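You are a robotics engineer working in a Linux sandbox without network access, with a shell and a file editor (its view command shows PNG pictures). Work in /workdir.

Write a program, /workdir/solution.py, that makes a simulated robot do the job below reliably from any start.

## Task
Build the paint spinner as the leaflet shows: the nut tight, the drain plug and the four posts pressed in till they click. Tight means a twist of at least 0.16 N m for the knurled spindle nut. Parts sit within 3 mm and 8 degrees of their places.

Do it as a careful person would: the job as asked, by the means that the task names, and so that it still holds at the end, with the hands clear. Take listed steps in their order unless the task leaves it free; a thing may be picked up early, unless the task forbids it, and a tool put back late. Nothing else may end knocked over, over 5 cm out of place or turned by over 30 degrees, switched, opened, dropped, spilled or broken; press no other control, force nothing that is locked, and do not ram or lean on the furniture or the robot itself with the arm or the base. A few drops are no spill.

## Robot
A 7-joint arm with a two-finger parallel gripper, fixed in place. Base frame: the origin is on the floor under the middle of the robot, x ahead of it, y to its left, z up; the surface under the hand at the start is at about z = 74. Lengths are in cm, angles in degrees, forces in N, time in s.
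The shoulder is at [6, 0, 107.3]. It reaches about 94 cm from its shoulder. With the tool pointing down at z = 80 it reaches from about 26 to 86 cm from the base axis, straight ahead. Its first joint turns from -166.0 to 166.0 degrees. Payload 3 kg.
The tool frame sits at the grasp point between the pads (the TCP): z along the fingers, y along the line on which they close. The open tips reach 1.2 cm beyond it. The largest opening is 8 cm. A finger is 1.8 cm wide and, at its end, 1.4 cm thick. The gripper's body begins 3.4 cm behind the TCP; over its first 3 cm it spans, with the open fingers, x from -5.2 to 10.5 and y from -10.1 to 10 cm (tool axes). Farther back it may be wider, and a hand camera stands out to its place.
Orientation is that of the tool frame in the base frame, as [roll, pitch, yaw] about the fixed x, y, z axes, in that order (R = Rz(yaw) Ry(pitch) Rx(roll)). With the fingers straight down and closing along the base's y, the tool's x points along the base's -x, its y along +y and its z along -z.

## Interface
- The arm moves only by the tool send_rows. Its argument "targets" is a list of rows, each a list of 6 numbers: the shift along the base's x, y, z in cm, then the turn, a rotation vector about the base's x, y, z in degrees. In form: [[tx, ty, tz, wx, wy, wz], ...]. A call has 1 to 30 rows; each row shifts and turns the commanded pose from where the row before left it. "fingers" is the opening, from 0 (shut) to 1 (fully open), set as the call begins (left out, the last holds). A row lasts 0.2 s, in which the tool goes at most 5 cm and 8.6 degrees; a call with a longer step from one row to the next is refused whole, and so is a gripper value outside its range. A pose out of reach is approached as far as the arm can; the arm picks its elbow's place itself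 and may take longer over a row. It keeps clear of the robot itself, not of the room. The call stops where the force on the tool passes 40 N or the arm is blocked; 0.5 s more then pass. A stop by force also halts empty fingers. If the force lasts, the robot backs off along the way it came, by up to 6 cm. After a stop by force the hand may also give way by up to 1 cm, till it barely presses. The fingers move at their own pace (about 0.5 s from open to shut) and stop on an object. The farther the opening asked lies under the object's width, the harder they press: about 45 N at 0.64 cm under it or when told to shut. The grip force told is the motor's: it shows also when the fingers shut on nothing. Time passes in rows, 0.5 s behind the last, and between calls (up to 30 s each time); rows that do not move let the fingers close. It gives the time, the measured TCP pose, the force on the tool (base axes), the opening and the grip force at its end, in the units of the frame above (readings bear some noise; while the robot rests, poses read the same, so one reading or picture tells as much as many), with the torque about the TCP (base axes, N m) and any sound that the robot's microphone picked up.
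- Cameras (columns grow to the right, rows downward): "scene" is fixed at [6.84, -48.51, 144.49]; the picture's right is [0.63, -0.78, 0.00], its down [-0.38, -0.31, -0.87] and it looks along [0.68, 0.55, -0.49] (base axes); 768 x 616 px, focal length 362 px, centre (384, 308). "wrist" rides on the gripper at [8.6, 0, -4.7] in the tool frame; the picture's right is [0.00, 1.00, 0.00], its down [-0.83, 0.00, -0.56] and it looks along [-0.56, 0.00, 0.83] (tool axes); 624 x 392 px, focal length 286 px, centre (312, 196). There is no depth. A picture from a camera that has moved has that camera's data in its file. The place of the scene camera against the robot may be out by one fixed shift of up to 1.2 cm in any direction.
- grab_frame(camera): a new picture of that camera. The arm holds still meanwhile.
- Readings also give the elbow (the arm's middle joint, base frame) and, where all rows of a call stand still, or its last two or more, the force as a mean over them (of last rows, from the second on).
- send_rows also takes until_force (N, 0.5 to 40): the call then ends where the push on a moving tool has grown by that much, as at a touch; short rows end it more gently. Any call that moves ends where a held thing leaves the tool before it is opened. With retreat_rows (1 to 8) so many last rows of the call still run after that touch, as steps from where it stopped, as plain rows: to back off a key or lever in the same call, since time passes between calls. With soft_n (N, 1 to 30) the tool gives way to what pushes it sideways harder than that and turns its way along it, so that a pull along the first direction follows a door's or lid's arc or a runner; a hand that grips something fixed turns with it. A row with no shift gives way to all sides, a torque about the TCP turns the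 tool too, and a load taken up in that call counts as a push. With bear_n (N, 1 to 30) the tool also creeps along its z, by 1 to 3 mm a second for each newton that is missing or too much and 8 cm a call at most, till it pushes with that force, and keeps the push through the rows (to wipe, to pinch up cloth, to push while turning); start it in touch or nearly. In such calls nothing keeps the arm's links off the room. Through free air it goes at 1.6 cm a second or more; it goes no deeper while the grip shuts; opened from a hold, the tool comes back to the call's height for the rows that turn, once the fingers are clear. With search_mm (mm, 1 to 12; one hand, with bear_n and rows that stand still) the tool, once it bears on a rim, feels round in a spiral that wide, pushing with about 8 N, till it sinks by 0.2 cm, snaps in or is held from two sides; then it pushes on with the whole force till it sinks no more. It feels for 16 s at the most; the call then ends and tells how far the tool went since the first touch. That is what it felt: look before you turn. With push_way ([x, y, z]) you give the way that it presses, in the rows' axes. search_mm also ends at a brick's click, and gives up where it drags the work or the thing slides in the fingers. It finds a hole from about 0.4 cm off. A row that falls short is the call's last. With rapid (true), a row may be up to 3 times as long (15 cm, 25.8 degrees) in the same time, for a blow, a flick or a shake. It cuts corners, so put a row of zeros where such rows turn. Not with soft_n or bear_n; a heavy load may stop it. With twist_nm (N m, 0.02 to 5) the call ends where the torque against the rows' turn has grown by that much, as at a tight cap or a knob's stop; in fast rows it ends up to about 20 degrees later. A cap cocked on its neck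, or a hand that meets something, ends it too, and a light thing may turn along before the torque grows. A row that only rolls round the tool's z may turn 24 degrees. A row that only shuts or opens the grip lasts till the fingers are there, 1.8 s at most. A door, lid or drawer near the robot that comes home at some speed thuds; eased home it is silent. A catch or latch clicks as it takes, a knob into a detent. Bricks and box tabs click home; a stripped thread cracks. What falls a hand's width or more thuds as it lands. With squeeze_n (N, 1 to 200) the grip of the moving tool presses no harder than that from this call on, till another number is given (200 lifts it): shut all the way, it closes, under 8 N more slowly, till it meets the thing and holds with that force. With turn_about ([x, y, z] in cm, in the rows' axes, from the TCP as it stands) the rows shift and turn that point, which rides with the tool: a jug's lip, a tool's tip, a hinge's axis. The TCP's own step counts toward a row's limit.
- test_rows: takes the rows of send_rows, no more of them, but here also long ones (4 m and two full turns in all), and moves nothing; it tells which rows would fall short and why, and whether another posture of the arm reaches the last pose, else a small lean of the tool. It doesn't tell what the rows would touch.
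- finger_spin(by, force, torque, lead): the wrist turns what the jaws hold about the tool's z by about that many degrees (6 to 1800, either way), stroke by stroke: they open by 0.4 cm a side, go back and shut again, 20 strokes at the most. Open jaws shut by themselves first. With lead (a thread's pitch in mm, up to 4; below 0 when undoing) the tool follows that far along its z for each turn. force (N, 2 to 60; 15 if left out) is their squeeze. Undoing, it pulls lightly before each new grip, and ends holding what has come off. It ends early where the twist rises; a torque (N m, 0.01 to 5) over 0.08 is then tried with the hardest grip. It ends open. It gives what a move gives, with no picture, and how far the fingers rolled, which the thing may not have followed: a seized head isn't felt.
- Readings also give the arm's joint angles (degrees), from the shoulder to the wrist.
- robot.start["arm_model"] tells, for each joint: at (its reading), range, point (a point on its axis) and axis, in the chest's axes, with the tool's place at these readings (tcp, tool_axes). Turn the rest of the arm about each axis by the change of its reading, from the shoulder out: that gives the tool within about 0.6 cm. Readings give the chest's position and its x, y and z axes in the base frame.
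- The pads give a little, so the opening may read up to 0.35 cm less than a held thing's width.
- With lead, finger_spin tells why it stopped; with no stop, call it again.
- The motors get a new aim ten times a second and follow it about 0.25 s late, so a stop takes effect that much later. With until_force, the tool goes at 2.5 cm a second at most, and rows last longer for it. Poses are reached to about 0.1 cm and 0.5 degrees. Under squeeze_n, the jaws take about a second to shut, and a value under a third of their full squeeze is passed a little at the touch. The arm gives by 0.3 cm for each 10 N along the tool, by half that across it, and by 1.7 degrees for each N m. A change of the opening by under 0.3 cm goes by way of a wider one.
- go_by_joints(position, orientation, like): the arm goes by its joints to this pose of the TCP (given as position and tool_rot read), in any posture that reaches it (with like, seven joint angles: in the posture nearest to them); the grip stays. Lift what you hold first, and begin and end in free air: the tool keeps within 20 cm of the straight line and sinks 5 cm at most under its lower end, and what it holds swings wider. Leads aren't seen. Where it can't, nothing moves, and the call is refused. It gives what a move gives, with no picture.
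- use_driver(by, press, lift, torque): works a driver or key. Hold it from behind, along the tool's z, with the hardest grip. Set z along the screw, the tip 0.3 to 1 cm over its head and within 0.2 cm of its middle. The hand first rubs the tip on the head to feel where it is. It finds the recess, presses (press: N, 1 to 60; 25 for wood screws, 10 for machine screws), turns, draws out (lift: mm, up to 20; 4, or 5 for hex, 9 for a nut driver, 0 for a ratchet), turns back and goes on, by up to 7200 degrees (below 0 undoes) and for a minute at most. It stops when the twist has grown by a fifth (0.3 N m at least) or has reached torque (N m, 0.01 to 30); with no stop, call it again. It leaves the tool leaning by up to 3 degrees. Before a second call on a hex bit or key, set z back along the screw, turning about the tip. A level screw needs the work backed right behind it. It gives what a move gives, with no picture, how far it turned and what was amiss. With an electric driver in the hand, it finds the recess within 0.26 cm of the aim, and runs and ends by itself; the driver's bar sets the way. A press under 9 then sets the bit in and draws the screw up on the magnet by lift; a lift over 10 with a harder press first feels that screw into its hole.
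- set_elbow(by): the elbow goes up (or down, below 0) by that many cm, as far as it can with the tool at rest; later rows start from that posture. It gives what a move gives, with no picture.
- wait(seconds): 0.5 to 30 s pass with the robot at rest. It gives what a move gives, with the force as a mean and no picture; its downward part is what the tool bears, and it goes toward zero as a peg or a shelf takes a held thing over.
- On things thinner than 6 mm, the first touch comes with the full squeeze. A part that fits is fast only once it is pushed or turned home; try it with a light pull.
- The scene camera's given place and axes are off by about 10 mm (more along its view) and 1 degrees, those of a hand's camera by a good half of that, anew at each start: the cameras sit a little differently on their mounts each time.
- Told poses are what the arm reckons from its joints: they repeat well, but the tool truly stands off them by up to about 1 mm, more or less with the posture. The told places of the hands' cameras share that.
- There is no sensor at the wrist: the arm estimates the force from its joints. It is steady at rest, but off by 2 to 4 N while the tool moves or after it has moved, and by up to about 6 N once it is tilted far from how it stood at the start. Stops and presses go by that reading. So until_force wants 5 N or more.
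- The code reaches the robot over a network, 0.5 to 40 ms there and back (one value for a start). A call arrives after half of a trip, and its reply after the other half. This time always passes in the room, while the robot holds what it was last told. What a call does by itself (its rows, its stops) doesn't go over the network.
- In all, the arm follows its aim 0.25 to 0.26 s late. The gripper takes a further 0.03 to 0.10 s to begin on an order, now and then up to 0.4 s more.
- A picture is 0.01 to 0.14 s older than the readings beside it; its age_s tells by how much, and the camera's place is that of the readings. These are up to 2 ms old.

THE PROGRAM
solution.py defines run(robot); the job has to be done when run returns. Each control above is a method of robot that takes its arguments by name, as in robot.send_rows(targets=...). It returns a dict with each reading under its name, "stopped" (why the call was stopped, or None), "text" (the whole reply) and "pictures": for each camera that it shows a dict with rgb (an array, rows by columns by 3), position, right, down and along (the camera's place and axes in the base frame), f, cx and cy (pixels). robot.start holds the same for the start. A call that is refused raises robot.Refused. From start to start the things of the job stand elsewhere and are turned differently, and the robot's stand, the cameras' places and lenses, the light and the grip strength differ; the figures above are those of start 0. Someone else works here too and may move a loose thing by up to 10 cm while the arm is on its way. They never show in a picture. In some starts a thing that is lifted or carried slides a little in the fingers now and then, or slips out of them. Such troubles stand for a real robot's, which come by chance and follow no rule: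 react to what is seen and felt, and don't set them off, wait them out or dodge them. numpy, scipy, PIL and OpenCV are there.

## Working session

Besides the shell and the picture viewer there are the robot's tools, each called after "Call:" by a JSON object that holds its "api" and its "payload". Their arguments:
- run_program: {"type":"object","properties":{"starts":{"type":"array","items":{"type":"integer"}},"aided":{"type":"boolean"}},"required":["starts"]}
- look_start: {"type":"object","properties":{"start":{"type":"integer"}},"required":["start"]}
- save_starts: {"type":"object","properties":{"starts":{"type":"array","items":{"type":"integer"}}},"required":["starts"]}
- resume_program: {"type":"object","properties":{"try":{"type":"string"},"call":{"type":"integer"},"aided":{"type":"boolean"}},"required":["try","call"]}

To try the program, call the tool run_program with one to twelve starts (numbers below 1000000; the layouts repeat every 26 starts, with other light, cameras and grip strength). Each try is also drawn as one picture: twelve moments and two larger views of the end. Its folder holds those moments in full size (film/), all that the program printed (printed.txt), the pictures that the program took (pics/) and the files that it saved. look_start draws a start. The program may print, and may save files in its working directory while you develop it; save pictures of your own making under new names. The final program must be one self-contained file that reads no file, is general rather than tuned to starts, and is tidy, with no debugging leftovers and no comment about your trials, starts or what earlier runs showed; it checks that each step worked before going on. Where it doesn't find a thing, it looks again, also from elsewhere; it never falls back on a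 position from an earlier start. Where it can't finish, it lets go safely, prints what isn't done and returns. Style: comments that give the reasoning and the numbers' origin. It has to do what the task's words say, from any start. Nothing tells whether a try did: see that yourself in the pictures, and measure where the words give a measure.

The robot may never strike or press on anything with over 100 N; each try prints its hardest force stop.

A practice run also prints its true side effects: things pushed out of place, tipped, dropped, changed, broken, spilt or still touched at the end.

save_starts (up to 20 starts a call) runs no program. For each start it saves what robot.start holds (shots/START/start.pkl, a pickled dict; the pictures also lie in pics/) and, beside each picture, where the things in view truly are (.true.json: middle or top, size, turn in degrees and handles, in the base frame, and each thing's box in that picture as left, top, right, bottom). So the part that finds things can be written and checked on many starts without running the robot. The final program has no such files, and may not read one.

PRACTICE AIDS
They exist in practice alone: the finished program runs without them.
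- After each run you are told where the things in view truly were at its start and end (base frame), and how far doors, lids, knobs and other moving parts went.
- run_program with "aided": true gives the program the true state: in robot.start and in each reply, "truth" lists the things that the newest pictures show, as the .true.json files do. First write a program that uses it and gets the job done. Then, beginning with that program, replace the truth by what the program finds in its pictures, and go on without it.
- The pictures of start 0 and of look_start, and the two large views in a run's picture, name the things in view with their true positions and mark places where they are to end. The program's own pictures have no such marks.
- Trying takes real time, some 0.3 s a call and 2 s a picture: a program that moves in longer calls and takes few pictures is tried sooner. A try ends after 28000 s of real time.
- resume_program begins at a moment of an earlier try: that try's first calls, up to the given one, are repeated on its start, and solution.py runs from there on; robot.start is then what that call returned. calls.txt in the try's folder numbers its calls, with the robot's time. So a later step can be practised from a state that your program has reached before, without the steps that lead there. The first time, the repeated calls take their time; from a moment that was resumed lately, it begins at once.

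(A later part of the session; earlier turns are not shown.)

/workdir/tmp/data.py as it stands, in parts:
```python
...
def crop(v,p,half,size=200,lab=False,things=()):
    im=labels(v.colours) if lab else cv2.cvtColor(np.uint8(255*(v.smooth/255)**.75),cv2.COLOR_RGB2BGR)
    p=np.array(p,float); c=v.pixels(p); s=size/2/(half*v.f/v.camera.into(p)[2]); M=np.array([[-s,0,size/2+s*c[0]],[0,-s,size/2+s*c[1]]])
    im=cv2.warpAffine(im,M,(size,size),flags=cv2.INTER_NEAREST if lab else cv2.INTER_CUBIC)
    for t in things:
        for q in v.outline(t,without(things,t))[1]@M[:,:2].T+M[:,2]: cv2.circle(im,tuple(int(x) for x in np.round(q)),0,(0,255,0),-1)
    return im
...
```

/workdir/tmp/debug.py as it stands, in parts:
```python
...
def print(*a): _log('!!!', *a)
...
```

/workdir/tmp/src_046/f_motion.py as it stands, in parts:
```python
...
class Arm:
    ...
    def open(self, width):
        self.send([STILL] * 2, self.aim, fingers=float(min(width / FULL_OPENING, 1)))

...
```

```bash
cd /workdir && sed -n 330,640p src/i_job.py
```

```text
        # The spindle's end stops the palm, so a ring can only be started on it and slides the rest.
        started = seat.p[2] if kind in PEGS or kind == "bowl" else max(mouth - 2.2, seat.p[2] + 0.7)
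        target = self.fetch(part, alike(kind, seat.at_height(started)))
        underside = target.p[2] - Thing(kind, target).lowest  # not 0 for a part that goes on upside down

        def tool_at(z):
            return target.at_height(z + underside) @ self.grip

        self.travel(tool_at(mouth + 2))
        if kind not in ("plug", "washer"):  # too little of those shows between the fingers
            self.see_in_hand()
        if arm.approach(tool_at(mouth + 0.6), 0.3):
            arm.settle(tool_at(mouth + 0.6))
        self.check_hold()
        if kind in PEGS:
            self.click_in()
        else:
            obstacles = self.obstacles()
            depth = next((z for z in np.arange(seat.p[2], started, 0.1)
                          if obstacles.room(tool_at(z), self.held_width + PLAY, self.held_width) > 0.25), started)
            self.lower(tool_at(depth), TABLE + SEATS[kind].ledge - 0.3 - depth)
        self.release()

    def shift_spinner(self, way):
        for thing in filter(None, [*self.built, self.drain]):
            thing.pose = thing.pose.shifted(way)

    def measure_spinner(self):
        """Finds the spinner anew after a drag or a setback, which may have shifted it and turned the hub."""
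        if not self.fitted("bowl"):
            self.measure_foot(self.foot)
            return
        views, bowl = self.views_of(self.foot.pose.p + Z * 12, 22, THREE_SIDES), self.fitted("bowl")[0]
        seen = copy.copy(bowl)
        slide(seen, views, square(3, 0.13), self.others(bowl))
        if length(seen.centre - bowl.centre) > 0.5:  # more than the play on its collar and the rim's width
            self.shift_spinner(seen.centre - bowl.centre)
        self.follow_spinner(views)
        if self.built[-1].kind == "hub":
            fit(self.built[-1:], views, (0, 0, 0, 0, 0, 20), (5, 4, 3, 2), self.others())

    def follow_spinner(self, views):
        """Lays what is built on the pictures anew: the foot may have been nudged, and the arms turn."""
        stack = [copy.copy(thing) for thing in self.built if thing.kind not in (*PEGS, "bowl")]
        fit(stack, views, (0.3, 0.3, 0, 0, 0, 3), (8, 5, 3, 2), stack + self.fitted("bowl"), pivot=self.foot.pose)
        nudge = stack[0].pose.p - self.foot.pose.p
        if length(nudge) > 0.17:  # two pictures tell it to about 0.1 cm
            self.shift_spinner(nudge)
        arms = self.fitted("red arm") + self.fitted("yellow arm")
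        fit(arms, views, (0.1, 0.1, 0, 0, 0, 10), (20, 10, 5, 3, 2), self.others())

    def sits(self, part):
        """Looks whether the part sits at its seat, and counts it as built if so."""
        kind, seat = part.kind, self.seat(part.kind)
        self.place(part, seat)
        views, screens = self.views_of(part.centre, 17 + part.shape.ball, TWO_SIDES), self.others(part)
        if kind not in PEGS:
            slide(part, views, np.outer(np.arange(-0.2, SPINDLE_TOP - SEATS[kind].height + 0.2, 0.05), Z), screens)
        fit([part], views, (0.3, 0.3, 0.2, 0, 0, 10), (5, 3, 2), screens)
        # A post hardly shows against its arm, but the click has told that it is home.
        clicked = kind in PEGS and self.arm.clicked
        # The empty seats of the grey rings score up to 0.55, the rings on them 0.8 and more.
        if not clicked and support(part, views, screens) < (0.66 if kind in ("bearing", "washer") else GLIMPSED):
            self.lose(part)
            return False
        seated = clicked if kind in PEGS else part.pose.p[2] < seat.p[2] + SEATS[kind].leeway
        if kind != "bowl":
            part.pose = Pose(seat.p if seated else [*seat.p[:2], part.pose.p[2]], part.pose.R)
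        if seated:
            self.loose.remove(part)
            self.built.append(part)
            self.arm.clicked = False
            self.follow_spinner(views)
        return seated

    def from_spindle(self, part):
        return length((part.centre - self.foot.pose.p) * LEVEL)

    def locate(self, part):
        if part in self.missing:
            if self.vain_searches > 1 and self.stands():  # it may have rolled under the bowl
                self.move_foot(max(self.stands(), key=lambda spot: length(spot - self.foot.pose.p)))
            self.seek(part)
        self.inspect(part)

    def mount(self, part, again):
        if again and part.kind == "plug" and not self.arm.clicked:
            self.find_drain()
        if again and length((part.centre - self.seat(part.kind).p) * LEVEL) < 3 and self.sits(part):
            return
        if again or part in self.missing or part.pose.tilt > 3:
            self.locate(part)
        over_floor = part.lowest - TABLE - SEATS["bowl"].height
        if self.built[-1].kind in REMOVABLE and self.from_spindle(part) < BOWL_WALL and 0 < over_floor < 2:
            self.fallen = part
            return
        if again and self.from_spindle(part) < 24 and over_floor < 0:
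            if not plan(part, self.put_aside(part), self.obstacles(part)).tool:
                self.bring_out(part)
        self.put_in(part)
        if not self.sits(part):
            raise Setback(f"the {part.kind} does not sit at its place")

    def move_foot(self, spot, within=1.0):
        """Drags the foot, with all that is on it, to the spot by the end of its spindle."""
        arm, foot, lag = self.arm, self.foot, 0.4  # it slides at 5 to 12 N, under which the arm gives
        for _ in range(4):
            way = spot - foot.pose.p
            if length(way) < within:
                return
            tool = Pose(foot.pose.p + Z * (SPINDLE_TOP - 0.1), hand_turn(bearing_of(spot)))
            self.travel(tool.shifted(Z * 4))
            self.come_down(tool, 4.5)
            self.nut_is_tight = False  # if it is on, it is what the fingers hold
            arm.shut()
            arm.follow([tool.shifted(way + lag * unit(way)), tool.shifted(way)], 0.25, until_force=25)
            arm.open(4.5)
            self.shift_spinner((arm.pose.p - tool.p) * LEVEL)
            self.measure_spinner()
            lag = np.clip(lag + 0.7 * (spot - foot.pose.p) @ unit(way), 0, 0.8)
        if length(spot - foot.pose.p) > 1:
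            raise Setback("the foot has not come along")

    def stands(self):
        """The spots near its home to which the spinner can be dragged."""
        surroundings, foot = self.obstacles(*self.built), self.foot
        return [spot for spot in self.home + np.vstack([ring(4, 6), ring(8, 10)]) if range_of(spot) < 76 and all(
            surroundings.gap(thing.shape, thing.pose.shifted((spot - foot.pose.p) * share)) > 0.3
            for thing in self.built[:2] for share in (0.5, 1))]

    def bring_out(self, part):
        """Shifts a part. If the spinner keeps the hand from it, the spinner steps aside first."""
        targets_for = self.put_aside(part)

        def cost(spot):
            moved = [Thing(thing.kind, thing.pose.shifted(spot - self.foot.pose.p)) for thing in self.built]
            return plan(part, targets_for, Obstacles(self.fixtures + moved, self.arm.lens)).cost

        if cost(self.foot.pose.p) == np.inf:
            # Where no spot will do, the farthest still makes room for a nudge.
            spots = sorted(self.stands(), key=lambda spot: -length(spot - part.centre))
            self.move_foot(min(spots, key=cost, default=self.home))
        self.shift(part)

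    def fish_out(self, part):
        """Gets a part out of the bowl. The arms bar the hand from there, and have to come off again."""
        while self.built[-1].kind in REMOVABLE:
            self.loose.append(self.built.pop())
        for other in sorted(self.loose + self.missing, key=lambda other: -other.centre[2]):
            if other is part or self.from_spindle(other) < BOWL_WALL:
                if other is part or other in self.missing:
                    self.locate(other)
                self.shift(other)
        self.fallen = None

    def make_room(self, again):
        """Moves those parts away that the growing spinner would cover or put out of reach."""
        home = self.home
        for part in list(self.missing):
            if part in self.missing:
                self.seek(part)
        bowl, red, yellow = (Thing(kind, upright(home + Z * SEATS[kind].height, self.back + yaw))
                             for kind, yaw in (("bowl", 0), ("red arm", 90), ("yellow arm", 0)))
        posts = [Thing("red post", Pose(arm.pose.out(X * x))) for arm in (red, yellow) for x in (-ARM_HOLE, ARM_HOLE)]
        now, soon, last = (Obstacles([*self.fixtures, Thing("foot", Pose(home)), *more], self.arm.lens)
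                           for more in ([], [bowl], [bowl, red, yellow, *posts]))

        def is_crowded(part):
            then = last if ORDER.index(part.kind) > ORDER.index("red arm") else soon
            harder = plan(part, self.put_aside(part), then).cost - 2
            return harder > 0 and harder >= plan(part, self.put_aside(part), now).cost

        for part in sorted(self.loose, key=lambda part: range_of(part.centre)):
            for _ in range(3):
                if part.kind == "bowl" or part not in self.loose or not is_crowded(part):
                    break
                if again:
                    self.inspect(part)
                self.bring_out(part)

    def find_drain(self):
        bowl = self.fitted("bowl")[0]
        views = self.views_of(bowl.centre, 24, ((-70, -25), (0, -25), (70, -25)))
        self.drain = Thing("drain", Pose([*bowl.pose.p[:2], TABLE + SEATS["bowl"].height]))
        slide(self.drain, views, np.vstack([ring(DRAIN_HOLE + off, 500) for off in (-0.12, 0, 0.12)]), [])
        fit([self.drain], views, STANDING, (4, 3, 2), self.others())
        if support(self.drain, views, [self.foot]) < GLIMPSED:
            raise Setback("the bowl's drain is not to be seen")

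    def turn_bowl(self):
        """Turns the bowl on its collar till the drain is in front, where the leaflet has it."""
        arm, middle = self.arm, self.seat("bowl").p
        for _ in range(4):
            self.find_drain()
            amiss = wrap(self.back + 180 - heading(self.drain.pose.p - middle))
            if abs(amiss) < 5:
                self.bowl_is_turned = True
                return
            strokes = int(abs(amiss) / 120) + 1
            angles = bearing_of(middle) + 180 + np.linspace(-0.5, 0.5, 25) * amiss / strokes
            way = [Pose(middle + toward(a) * BOWL_WALL + Z * HOLDS["bowl"].point, hand_turn(a - 90)) for a in angles]
            for _ in range(strokes):
                self.travel(way[0].shifted(Z * 5))
                self.come_down(way[0], 2)
                arm.shut()
                arm.follow(way[1:], until_force=15)
                arm.open(2)
        raise Setback("the bowl does not turn")

    def twist(self):
        """Turns the nut a little. Returns the twist that it bore: what the wrist loses on letting go.

        That reading is noisy, so it counts no higher than the wrist's springing back bears out.
        """
        arm = self.arm
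        arm.shut()
        arm.follow([Pose(arm.aim.p, turn(-Z * angle) @ arm.aim.R) for angle in (2, 4, 6)])
        torque, yaw = arm.reply["torque"][2], arm.pose.yaw
        arm.open(arm.opening + PLAY)
        return min(torque - arm.reply["torque"][2], wrap(yaw - arm.pose.yaw) / WRIST_GIVE)

    def tighten(self):
        """Runs the nut down two turns at a time, as the hand drifts off the axis meanwhile."""
        arm, nut, home = self.arm, self.fitted("nut")[0], self.foot.pose.p + Z * NUT_HOME
        # At this height the pads cover the nut over its whole run, and keep off the washer.
        tool = Pose(home + Z * 1.65, hand_turn(bearing_of(home) + 45))
        self.travel(tool.shifted(Z * 4))
        for turns in range(2, 13, 2):
            self.come_down(tool, 2 * nut.shape.radius + 1.5 * PLAY)
            arm.settle(tool)
            arm.spin(720, 1.5 * TIGHT, PITCH)
            # The pads slide before the thread could strip, and often before the full twist is on.
            if (arm.stopped or turns > 6) and max(self.twist() for _ in range(5)) > 1.25 * TIGHT:
                break
        else:
            raise Setback("the nut does not get tight")
        nut.pose = Pose(home)
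        views, seen = self.views_of(nut.centre, 20, TWO_SIDES), copy.copy(nut)
        self.follow_spinner(views)
        slide(seen, views, np.outer(np.arange(-0.2, 1.2, 0.05), Z), self.others(nut))
        if seen.pose.p[2] > home[2] + 0.4:
            raise Setback("the nut is tight without being down on the washer")
        self.nut_is_tight = True

    def insist(self, step, *arguments):
        """Takes a step, and after a setback frees the hand and takes it again. Tells whether it worked."""
        for again in range(ATTEMPTS):
            try:
                if self.held:
                    self.set_down()
                step(*arguments, again)
                return True
            except (Setback, self.arm.robot.Refused) as setback:
                print(f"Setback: {setback}.")
        return False

    def advance(self, again):
        """Takes the first of the leaflet's steps that is still to do."""
        if again:
            self.measure_spinner()
        if self.fitted("bowl") and not self.bowl_is_turned:
            self.turn_bowl()
        elif self.fitted("nut") and not self.nut_is_tight:
            self.tighten()
        elif self.fallen:
            self.fish_out(self.fallen)
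        else:
            parts = [part for part in self.missing + self.loose if part.kind == ORDER[len(self.built) - 1]]
            self.mount(min(parts, key=self.from_spindle), again)

    def build(self):
        """Goes through the leaflet till the end, or till a step can't be taken."""
        if not self.insist(self.survey):
            return
        self.home, stuck = self.foot.pose.p, False
        self.insist(self.make_room)
        for _ in range(2 * len(ORDER)):
            if length(self.foot.pose.p - self.home) > 1:
                self.insist(lambda _: self.move_foot(self.home, 0.3))
            if stuck or not self.undone():
                return
            stuck = not self.insist(self.advance)

    def step_back(self, _):
        bearing = bearing_of(self.arm.aim.p)
        self.travel(Pose(around(bearing, 45, TABLE + 28), hand_turn(bearing)))

    def withdraw(self):
        """Takes the hand away. A part that no free spot would take is lowered on what is under it."""
        if not self.insist(self.step_back) and self.held:
            self.arm.approach(self.arm.aim.shifted(Z * (TABLE - self.held.lowest)), 0.3)
            self.release()
            self.insist(self.step_back)

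    def undone(self):
        parts = [f"{kind} not in place" for kind in ORDER[len(self.built[1:]):]]
        return parts + ["nut not tight"] * (not self.nut_is_tight)


def run(robot):
    builder = Builder(robot)
    builder.build()
    builder.withdraw()
    undone = builder.undone()
    print(f"Not done: {', '.join(undone)}." if undone else "The paint spinner is built.")
```

```bash
cd /workdir && awk '$1>=270 && $1<=310' runs/047_start138/out.txt | cut -c1-200 | head -50; cat tmp/debug.py | head -80
```

```text
 274   grip: held bearing true [69.0, 38.0, 90.0] err [0.03 0.02 0.08] tilt 0/0
 283     sits support 0.90 bearing true [69.0, 38.0, 82.2] err [0.01 0.09 0.06] tilt 0/0
 283   sits bearing true [69.0, 38.0, 82.2] err [0.02 0.03 0.  ] tilt 0/0 | foot [69.02 38.03]
 283 mount shield 0
 283   pick shield cost 2.5 lean 35/35 play 1.8 at [92.2  12.72 75.65]
 288     confirm support 0.91 shield true [92.4, 12.7, 74.6] err [-0.02 -0.02  0.05] tilt 0/0
 296   ~ send_rows [86.94, 20.68, 93.56] F [0.2, 0.4, 0.0] w 1.57 thud  stopped in row 10: the held thing left the tool; the commanded pose is now the measured one
 296 !!! Setback: the shield has swung round in the fingers.
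 296 set_down
 297   LOSE check_hold shield true [92.4, 12.7, 74.6] err [-9.23 -7.63  8.03] tilt 101/0
 297 !!! Setback: the shield slipped out of the fingers.
 306 mount shield 2
 306   seek shield


# ======== development layer: logs only
import sys, pickle, time, traceback, builtins
np.set_printoptions(precision=2, suppress=True, linewidth=220)
_out = open('out.txt', 'w'); _calls = open('io.txt', 'w'); _rec = []; _S = dict(n=0, depth=0, truth={}, job=None, t0=time.process_time(), clock=0)
_KIND={'splash bowl':'bowl','spacer sleeve':'sleeve','ball bearing':'bearing','paint shield':'shield','spinner hub':'hub','wide washer':'washer','red spinner arm':'red arm','yellow spinner arm':'yellow arm','drain plug':'plug','red canvas post':'red post','yellow canvas post':'yellow post','knurled spindle nut':'nut','cast spinner foot':'foot','leaflet':'leaflet'}
def _log(*a): builtins.print('%4d'%_S['n']+'  '*_S['depth'], *a, file=_out, flush=True)
def print(*a): _log('!!!', *a)
def _vs(t):
    c=[q for q in _S['truth'].get(t.kind,[])]
    if not c: return f'{t.kind} {t.centre} tilt {t.pose.tilt:.0f}'
    q=min(c,key=lambda q:length(t.centre-q['centre']))
    y=f" yaw {wrap(t.pose.yaw-q['yaw'],90):.0f}" if 'arm' in t.kind or t.kind=='hub' else ''
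    return f"{t.kind} true {q['centre']} err {t.centre-q['centre']} tilt {t.pose.tilt:.0f}/{q['tilt']}{y}"
class _Spy:
    def __init__(s, r): s.r=r; s.start=r.start; s.Refused=r.Refused
    def __getattr__(s, name):
        def call(**k):
            try: o=getattr(s.r,name)(**k)
            except s.Refused as e:
                _log('REFUSED',name,str(e)[:150]); raise
            _S['n']+=1; _S['clock']=o.get('clock',_S['clock'])
            if name=='grab_frame':
                T={}
                for t in o.get('truth',[]): T.setdefault(_KIND.get(t['name']),[]).append(t)
                _S['truth'].update(T); _S['last']=T
                return o
            a={x:(np.round(np.sum(v,0),2).tolist(),len(v)) if x=='targets' else v for x,v in k.items() if x not in('like','position','orientation')}
            builtins.print(_S['n'],name[:6],a,'->',o['clock'],o['position'],o['tool_rot'],'F',o['force'],'T',o['torque'],'w',o['grip_width'],o['finger_force'],'j',np.round(o['joint angles']).astype(int).tolist(),o['stopped'] or '',o.get('heard',''),file=_calls,flush=True)
            if o['stopped'] or o.get('heard') or name=='finger_spin': _log('~',name,o['position'],'F',o['force'],'w',o['grip_width'],o.get('heard',''),o.get('fingers rolled',''),(o['stopped'] or '')[:150])
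            return o
        return call
def _wrap(cls,name,after=None):
    f=getattr(cls,name)
    def g(self,*a,**k):
        _log(name,*[x.kind if isinstance(x,Thing) else f'cost {x.cost:.1f} lean {angle_between(x.tool.axis,-Z):.0f}/{angle_between(x.grip.axis,-Z):.0f} play {x.opening-x.width:.1f} at {x.tool.p}' if isinstance(x,Plan) else x for x in a if isinstance(x,(Thing,Plan,str,int))]) if not after or name in('survey',) else 0
        _S['depth']+=1
        try: r=f(self,*a,**k)
        finally: _S['depth']-=1
        if after: after(self,r,*a)
        return r
    setattr(cls,name,g)
_look=Arm.look
def _look2(self):
    v=_look(self); j=_S['job']; f=sys._getframe(); tags=[]
    while f:
        if f.f_code.co_name not in('g','_look2','look','insist','build','run'): tags.append(f.f_code.co_name)
        f=f.f_back
    P=lambda p:None if p is None else (p.p,p.R)
    L=lambda ts:[(t.kind,*P(t.pose)) for t in ts]
    _rec.append(dict(n=_S['n'],tags=tags[:5],lens=self.lens.values,tint=self.lens.table_tint,opening=self.opening,tool=P(self.pose),truth=_S.get('last'),
        fixtures=L(j.fixtures),built=L(j.built),loose=L(without(j.loose,j.held)),missing=L(j.missing),held=j.held and j.held.kind,grip=P(j.grip),back=j.back))
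    return v
Arm.look=_look2
_support=support
def support(thing,views,screens):
    s=_support(thing,views,screens); name=sys._getframe(1).f_code.co_name
    if name not in('judge','<lambda>','<genexpr>','<listcomp>'): _log(name,'support %.2f'%s,_vs(thing))
    return s
for _n in ('pick','set_down','shift','nudge','rake','lay_flat'): _wrap(Hands,_n)
for _n in ('mount','turn_bowl','tighten','make_room','fish_out','bring_out'): _wrap(Builder,_n)
_wrap(Bench,'seek'); _wrap(Builder,'twist',lambda s,r:_log('twist %.2f'%r))
_wrap(Bench,'inspect',lambda s,r,p:_log('inspected',_vs(p)))
_wrap(Bench,'lose',lambda s,r,p:sys._getframe(2).f_code.co_name in('sits','inspect') or _log('LOSE',sys._getframe(2).f_code.co_name,_vs(p)))
def _peek(cls,name):
    f=getattr(cls,name)
    def g(self,*a):
        if _S['truth']:
            self.arm.look()
            if self.held.kind in _S['last']: _log('grip: held',_vs(self.held))
        return f(self,*a)
    setattr(cls,name,g)
_peek(Builder,'lower'); _peek(Builder,'click_in'); _wrap(Builder,'move_foot',lambda s,r,*p:_log('foot now',_vs(s.foot)))
def _sat(s,r,p): _log('sits' if r else '!!! SITS NOT',_vs(p),'| foot',s.foot.pose.p[:2],*[_vs(t).split('err')[-1] for t in s.built if 'arm' in t.kind and 'post' in p.kind])
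_wrap(Builder,'sits',_sat)
def _surveyed(s,r,a):
    _log('lens',s.arm.lens.values,'missing',[t.kind for t in s.missing],'cpu %.0f'%(time.process_time()-_S['t0']))
    for t in s.built+s.loose:
        c=_S['truth'].get(t.kind)
```

```bash
cd /workdir && awk '$1>=283 && $1<=400' runs/047_start138/out.txt | cut -c1-220 | head -40; awk '$1>=286 && $1<=300' runs/047_start138/io.txt | cut -c1-260; ls runs/047_start138 runs/047_start138/film
```

```text
 283     sits support 0.90 bearing true [69.0, 38.0, 82.2] err [0.01 0.09 0.06] tilt 0/0
 283   sits bearing true [69.0, 38.0, 82.2] err [0.02 0.03 0.  ] tilt 0/0 | foot [69.02 38.03]
 283 mount shield 0
 283   pick shield cost 2.5 lean 35/35 play 1.8 at [92.2  12.72 75.65]
 288     confirm support 0.91 shield true [92.4, 12.7, 74.6] err [-0.02 -0.02  0.05] tilt 0/0
 296   ~ send_rows [86.94, 20.68, 93.56] F [0.2, 0.4, 0.0] w 1.57 thud  stopped in row 10: the held thing left the tool; the commanded pose is now the measured one
 296 !!! Setback: the shield has swung round in the fingers.
 296 set_down
 297   LOSE check_hold shield true [92.4, 12.7, 74.6] err [-9.23 -7.63  8.03] tilt 101/0
 297 !!! Setback: the shield slipped out of the fingers.
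 306 mount shield 2
 306   seek shield
 378 !!! Setback: the shield is not to be seen.
 387 mount shield 3
 387   seek shield
286 send_r {'targets': ([10.56, -14.45, 2.3, -20.68, -20.06, 46.98], 10), 'fingers': 1.0} -> 441.8 [92.14, 12.68, 90.67] [179.9, -34.9, 0.2] F [-0.9, -0.2, -1.9] T [-0.1, 0.07, 0.22] w 7.94 0.0 j [3, 60, 8, 63, -24, 25, -156]  
287 send_r {'targets': ([0.0, -0.0, -8.0, -0.0, 0.0, 0.0], 4)} -> 443.1 [92.21, 12.7, 82.72] [179.9, -35.0, -0.1] F [-0.7, -0.7, -0.7] T [0.04, 0.18, 0.19] w 7.94 0.1 j [4, 69, 6, 57, -25, 21, -155]  
289 send_r {'targets': ([0.0, 0.0, 0.0, 0.0, 0.0, 0.0], 2), 'fingers': 0.9000000000000002} -> 444.9 [92.19, 12.69, 82.67] [179.9, -34.9, -0.1] F [-0.6, -0.7, -1.0] T [0.02, 0.16, 0.26] w 7.21 0.1 j [4, 69, 6, 57, -25, 21, -155]  
290 send_r {'targets': ([0.0, 0.0, -6.4, 0.0, 0.0, 0.0], 13), 'until_force': 6} -> 448.0 [92.21, 12.7, 76.32] [179.9, -34.9, 0.0] F [-1.3, 0.2, 0.2] T [-0.09, 0.11, 0.29] w 7.21 0.0 j [5, 80, 6, 46, -24, 20, -155]  
291 send_r {'targets': ([0.0, 0.0, -0.6, 0.0, 0.0, 0.0], 5), 'until_force': 6} -> 449.5 [92.21, 12.7, 75.73] [179.9, -34.9, -0.1] F [-1.3, 0.7, -0.8] T [-0.21, 0.09, 0.15] w 7.21 0.1 j [5, 81, 6, 45, -24, 20, -155]  
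292 send_r {'targets': ([0.0, 0.0, 0.0, 0.0, 0.0, 0.0], 6), 'fingers': 0.0, 'squeeze_n': 6} -> 452.6 [92.21, 12.68, 75.72] [179.9, -34.9, 0.0] F [-1.2, 0.7, -0.4] T [-0.22, 0.11, 0.18] w 5.18 7.7 j [5, 81, 6, 45, -24, 20, -155]  
293 send_r {'targets': ([0.0, 0.0, 0.0, 0.0, 0.0, 0.0], 6), 'fingers': 0.0, 'squeeze_n': 27} -> 454.4 [92.21, 12.68, 75.72] [179.9, -34.9, 0.0] F [-1.2, 0.6, -0.4] T [-0.23, 0.15, 0.17] w 5.14 23.8 j [5, 81, 6, 45, -24, 20, -155]  
294 send_r {'targets': ([0.0, 0.0, 2.0, 0.0, 0.0, 0.0], 7), 'until_force': 15} -> 456.3 [92.21, 12.67, 77.68] [179.9, -34.9, 0.0] F [-1.0, 0.7, -2.0] T [-0.25, 0.06, 0.12] w 5.14 23.5 j [5, 77, 6, 50, -25, 20, -155]  
295 send_r {'targets': ([0.0, 0.0, 12.85, 0.0, 0.0, 0.0], 11)} -> 459.3 [92.14, 12.78, 90.54] [179.9, -34.9, 0.0] F [-0.8, -0.5, -1.9] T [-0.09, 0.09, 0.13] w 5.14 23.6 j [4, 60, 7, 63, -23, 25, -156]  
296 send_r {'targets': ([-5.2, 7.96, 3.0, 36.83, 19.58, -47.51], 10)} -> 462.2 [86.94, 20.68, 93.56] [-157.0, -1.9, -58.5] F [0.2, 0.4, 0.0] T [0.0, 0.25, 0.15] w 1.57 0.0 j [8, 52, 9, 67, -2, 39, -109] stopped in row 10: the held thing left the tool; the comm
297 send_r {'targets': ([-4.16, -16.03, -10.06, 8.64, 13.86, -50.71], 14)} -> 465.7 [82.83, 4.67, 83.52] [-169.3, 8.0, -110.4] F [-0.2, 1.0, 0.7] T [-0.16, 0.18, 0.01] w 0.0 32.1 j [5, 50, -2, 81, 8, 36, -71]  
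298 send_r {'targets': ([0.0, 0.0, 1.37, 0.0, 0.0, 0.0], 1)} -> 466.6 [82.83, 4.64, 84.9] [-169.3, 8.0, -110.4] F [-0.2, 1.6, 1.4] T [-0.42, 0.08, 0.08] w 0.0 31.8 j [5, 49, -2, 82, 7, 37, -71]  
299 send_r {'targets': ([-10.48, 27.27, 13.7, -12.68, 11.92, 17.71], 10), 'fingers': 1.0} -> 469.1 [72.42, 31.85, 98.66] [-178.3, -6.8, -92.9] F [1.2, 0.0, 0.3] T [-0.13, 0.33, -0.01] w 8.01 0.0 j [29, 40, -3, 71, -5, 70, -58]  
300 send_r {'targets': ([-3.25, 4.71, 1.37, -3.12, 1.61, 3.54], 2), 'fingers': 1.0} -> 470.2 [69.12, 36.59, 99.99] [179.9, -10.2, -89.1] F [0.6, 0.5, -0.7] T [-0.15, 0.09, 0.12] w 8.01 0.0 j [34, 41, -2, 67, -8, 77, -57]  
runs/047_start138:
calls.txt
film
film.png
io.txt
out.txt
pics
printed.txt
rec.pkl
solution.py
table.pkl

runs/047_start138/film:
00_0s.png
01_35s.png
02_101s.png
03_148s.png
04_211s.png
05_299s.png
06_462s.png
07_638s.png
08_787s.png
09_922s.png
10_1133s.png
11_1260s.png
```

View /workdir/runs/047_start138/film.png

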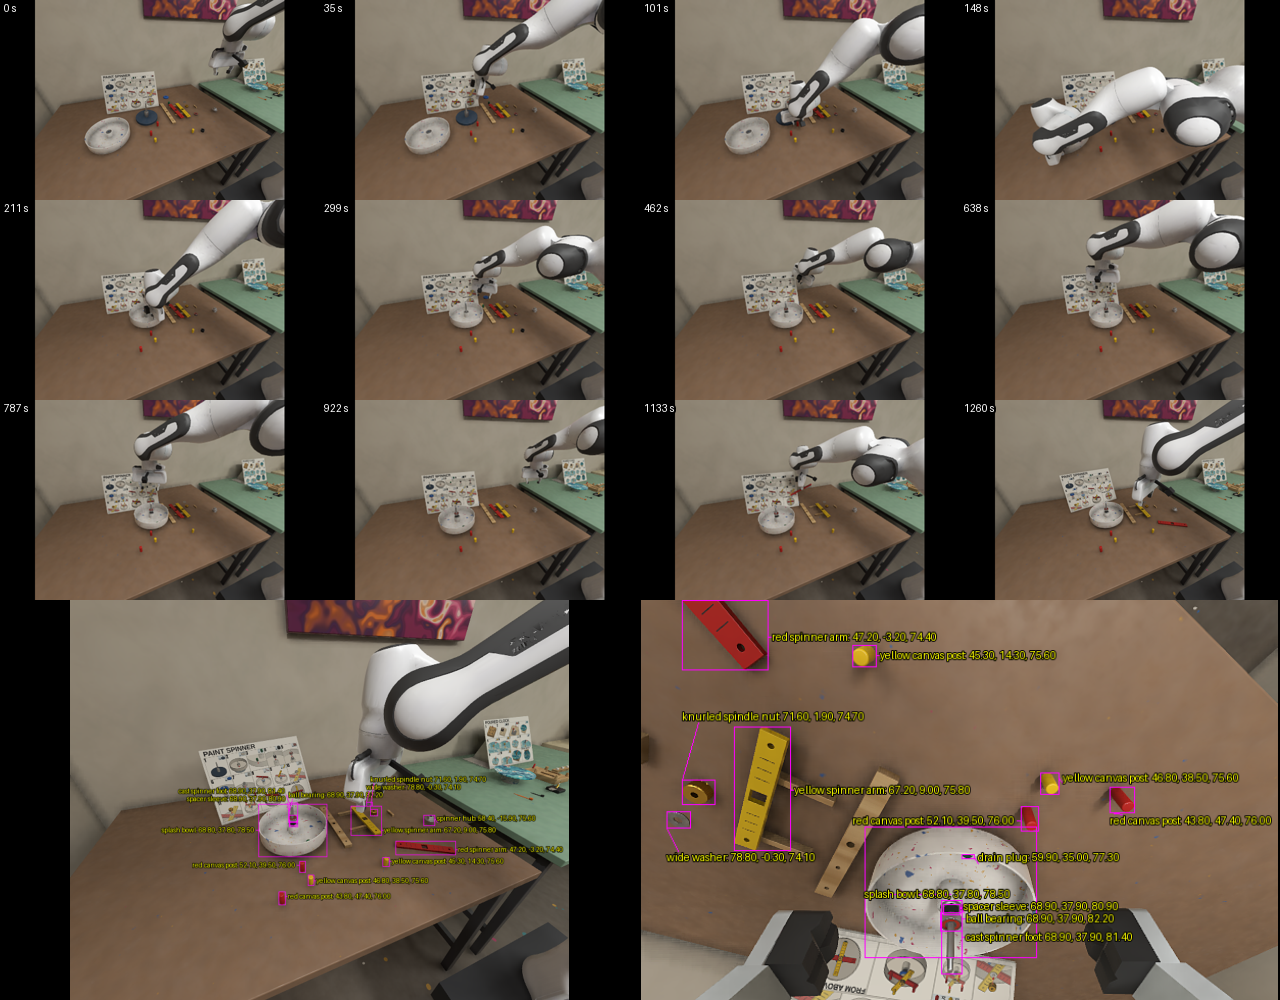

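```bash
cd /workdir && python -c "
from PIL import Image
a=[Image.open('runs/047_start138/film/'+n) for n in ('05_299s.png','06_462s.png','07_638s.png')]
print(a[0].size)
w,h=a[0].size
o=Image.new('RGB',(1500,500))
for i,im in enumerate(a): o.paste(im.crop((180,150,530,500)).resize((500,500),Image.LANCZOS),(500*i,0))
o.save('tmp/v.png')"; cat src/f_motion.py
```

```text
(640, 400)
# ---------------------------------------------------------------- the arm

# From the arm model: the shoulder, the two links, and the wrist's place behind and beside the TCP.
SHOULDER = np.array([6.0, 0.0, 107.3])
UPPER_ARM, UPPER_ARM_BEND, FOREARM, FOREARM_BEND = 32.66, 14.6, 39.28, 12.1
WRIST_BACK, WRIST_SIDE = 20.7, 8.8
# Its joints' ranges, less a margin, and less the stretched elbow and twisted wrist where rows go astray.
JOINT_RANGES = np.array([(-160, -97, -160, 33, -110, -24, -198), (160, 97, 160, 168, 110, 170, 108)])
EASY_RANGE = 80  # how far from the shoulder the fingers still come straight down on the table
WRIST_GIVE = 1.7  # degrees for each N m
FINGERS_DOWN = np.diag([-1.0, 1.0, -1.0])
FULL_OPENING = 8.0
STILL = [0.0] * 6
SQUEEZE = 27  # ample for the heaviest part, and within any gripper's strength
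TIP = 1.17  # how far the fingertips reach beyond the TCP, as felt on the table


def hand_turn(yaw, lean=0.0):
    """Fingers down, the camera looking toward yaw, the tips then swung that way by lean."""
    return turn(Z * yaw) @ turn(-Y * lean) @ FINGERS_DOWN


def bearing_of(point):
    return heading(np.asarray(point)[:2] - SHOULDER[:2])


def range_of(point):
    return length(np.asarray(point)[..., :2] - SHOULDER[:2])


def around(bearing, distance, z):
    return np.r_[SHOULDER[:2], z] + toward(bearing) * distance


Posture = collections.namedtuple("Posture", "joints wrist forearm")


@functools.lru_cache(maxsize=4)
def posture(tool):
    """The arm with its elbow up: its joint angles (the fourth 0 beyond reach) and two links' frames."""
    knuckle = tool.p - WRIST_BACK * tool.axis - SHOULDER
    outward = swing(-Z, tool.axis) @ toward(heading(knuckle))
    angles = np.radians(np.arange(-100, 101, 2))
    side = np.outer(np.cos(angles), outward) + np.outer(np.sin(angles), np.cross(tool.axis, outward))
    wrist = knuckle - WRIST_SIDE * side
    span = length(wrist)
    rise = np.arcsin(wrist[:, 2] / span)
    corner = [np.arccos(np.clip((a * a + span ** 2 - b * b) / (2 * a * span), -1, 1))
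              for a, b in ((UPPER_ARM, FOREARM), (FOREARM, UPPER_ARM))]
    upper = rise + corner[0] + np.radians(UPPER_ARM_BEND)
    lower = rise - corner[1] - np.radians(FOREARM_BEND)
    level = unit(wrist * LEVEL)
    forearm = level * np.cos(lower)[:, None] + np.outer(np.sin(lower), Z)
    # The sixth joint's axis has to be square to the forearm.
    hinge = np.cross(tool.axis, side)
    k = np.argmin(abs(np.sum(hinge * forearm, 1)) + 0.03 * abs(angles))
    across = np.cross(level[k], Z)
    joints = np.degrees([
        np.arctan2(level[k, 1], level[k, 0]), np.pi / 2 - upper[k], 0,
        (upper[k] - lower[k]) * (span[k] < UPPER_ARM + FOREARM - 0.25),
        np.arctan2(np.cross(across, hinge[k]) @ forearm[k], across @ hinge[k]),
        np.arctan2(forearm[k] @ side[k], forearm[k] @ tool.axis),
        np.arctan2(side[k] @ tool.R[:, 1], -side[k] @ tool.R[:, 0])])
    joints[6] = wrap(joints[6] + 45) - 45
    frames = [np.c_[np.cross(hinge[k], z), hinge[k], z] for z in (tool.axis, forearm[k])]
    return Posture(joints, *(Pose(SHOULDER + wrist[k], R) for R in frames))


def strain(tool):
    """0 for a pose in easy reach, growing toward the joints' ends, and endless beyond them."""
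    j = posture(tool).joints
    spare = np.r_[j - JOINT_RANGES[0], JOINT_RANGES[1] - j]
    return np.inf if spare.min() < 0 else np.sum(np.maximum(1 - spare / 20, 0))


def to_polar(tool):
    """Bearing, range, height, lean (2) and roll: the values in which ways are drawn straight.

    That keeps a way within reach, and the roll on the side that the last joint allows.
    """
    bearing = bearing_of(tool.p)
    local = turn(-Z * bearing) @ tool.R
    lean = swing(-Z, local[:, 2])
    roll = heading(-(lean.T @ local)[:, 0])
    seventh = posture(tool).joints[6]
    return np.r_[bearing, range_of(tool.p), tool.p[2], turn_of(lean)[:2], wrap(roll + seventh) - seventh]


def from_polar(v):
    return Pose(around(*v[:3]), turn(Z * v[0]) @ turn([v[3], v[4], 0]) @ hand_turn(v[5]))


def sweep(start, goal, step):
    """The poses of a way round the robot, no more than a row apart."""
    a, b = to_polar(start), to_polar(goal)
    d = b - a
    distance = length(np.array([np.radians(d[0]) * max(a[1], b[1]), d[1], d[2]]))
    n = int(max(distance / step, (abs(d[0] + d[5]) + length(d[3:5])) / 7.5)) + 1
    return [from_polar(a + d * (k + 1) / n) for k in range(n)]


def rows_between(a, b, step=4.9):
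    change = np.r_[b.p - a.p, turn_of(b.R @ a.R.T)]
    n = int(max(length(change[:3]) / step, length(change[3:]) / 8.5)) + 1
    return [(change / n).tolist()] * n


def viewpoint(point, yaw, lean, distance):
    """The tool pose that has the point in the middle of the picture, at that distance."""
    R = hand_turn(yaw, lean)
    return Pose(point - R @ MOUNT.out(Z * distance), R)


class Setback(Exception):
    """A step has not worked, and may be tried again."""


class Arm:
    """The robot's controls, with the latest readings and the pose that was last commanded."""

    def __init__(self, robot):
        self.robot, self.lens, self.clicked = robot, Lens(), False
        self.note(robot.start)
        self.aim = self.pose

    def note(self, reply):
        self.reply = reply
        self.pose = Pose(reply["position"],
                         Rotation.from_euler("xyz", reply["tool_rot"], degrees=True).as_matrix())
        self.opening = reply["grip_width"]
        self.stopped = reply["stopped"] or ""
        self.clicked |= "snap" in str(reply.get("heard", ""))

    def send(self, rows, goal, **options):
        """Runs the rows that lead to the goal; tells whether the tool got there."""
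        for k in range(0, len(rows), 30):
            self.note(self.robot.send_rows(targets=rows[k:k + 30], **options))
            if self.stopped:
                break
        arrived = not self.stopped and self.near(goal, 0.8, 2.5)
        self.aim = goal if arrived else self.pose
        return arrived

    def near(self, goal, distance, angle):
        return length(goal.p - self.pose.p) < distance and length(turn_of(goal.R @ self.pose.R.T)) < angle

    def follow(self, poses, step=4.9, **options):
        rows = [row for a, b in zip([self.aim] + poses, poses) for row in rows_between(a, b, step)]
        return self.send(rows, poses[-1], **options)

    def settle(self, goal, within=(0.06, 0.06, 0.12)):
        """Makes up for what the joints' friction leaves short of a nearby goal.

        Each move scatters by about 0.035 cm of itself, so only a part of the error is taken off.
        """
        for _ in range(5):
            if np.any(abs(goal.p - self.pose.p) > within):
                self.send([[*map(float, 0.6 * (goal.p - self.pose.p)), 0.0, 0.0, 0.0]], goal)
        self.aim = goal

    def feel(self, goal, step, force=6):
        """Goes to the goal unless it meets something; 6 N is just over the force's error."""
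        return self.follow([goal], step, until_force=force)

    def approach(self, goal, step):
        """Feels along a way that ought to be free. The force's error can feign a touch, so it tries twice."""
        return self.feel(goal, step) or self.feel(goal, step, 9)

    def press(self, force, search):
        """Bears down, and feels round for a way in if the part sits on a rim."""
        self.send([STILL] * 3, self.aim, bear_n=force, search_mm=search, push_way=[0, 0, -1])
        self.aim = self.pose

    def square_up(self, limit):
        """Rows let the elbow drift sideways, which would end at a joint's limit: bring it back up."""
        if abs(self.reply["joint angles"][2]) > limit:
            angles = Rotation.from_matrix(self.aim.R).as_euler("xyz", degrees=True)
            with contextlib.suppress(self.robot.Refused):
                self.note(self.robot.go_by_joints(position=self.aim.p.tolist(), orientation=angles.tolist(),
                                                  like=posture(self.aim).joints.tolist()))

    def spin(self, angle, torque, lead):
        self.note(self.robot.finger_spin(by=angle, force=SQUEEZE, torque=torque, lead=lead))
        self.aim = self.pose

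    def open(self, width):
        self.send([STILL] * 2, self.aim, fingers=float(min(width / FULL_OPENING, 1)))

    def shut(self):
        """Softly at first, so that a part lines itself up with the pads."""
        for squeeze in (6, SQUEEZE):
            self.send([STILL] * 6, self.aim, fingers=0.0, squeeze_n=squeeze)

    def look(self):
        return View(self.robot.grab_frame(camera="wrist")["pictures"]["wrist"], self.lens, self.opening)
```

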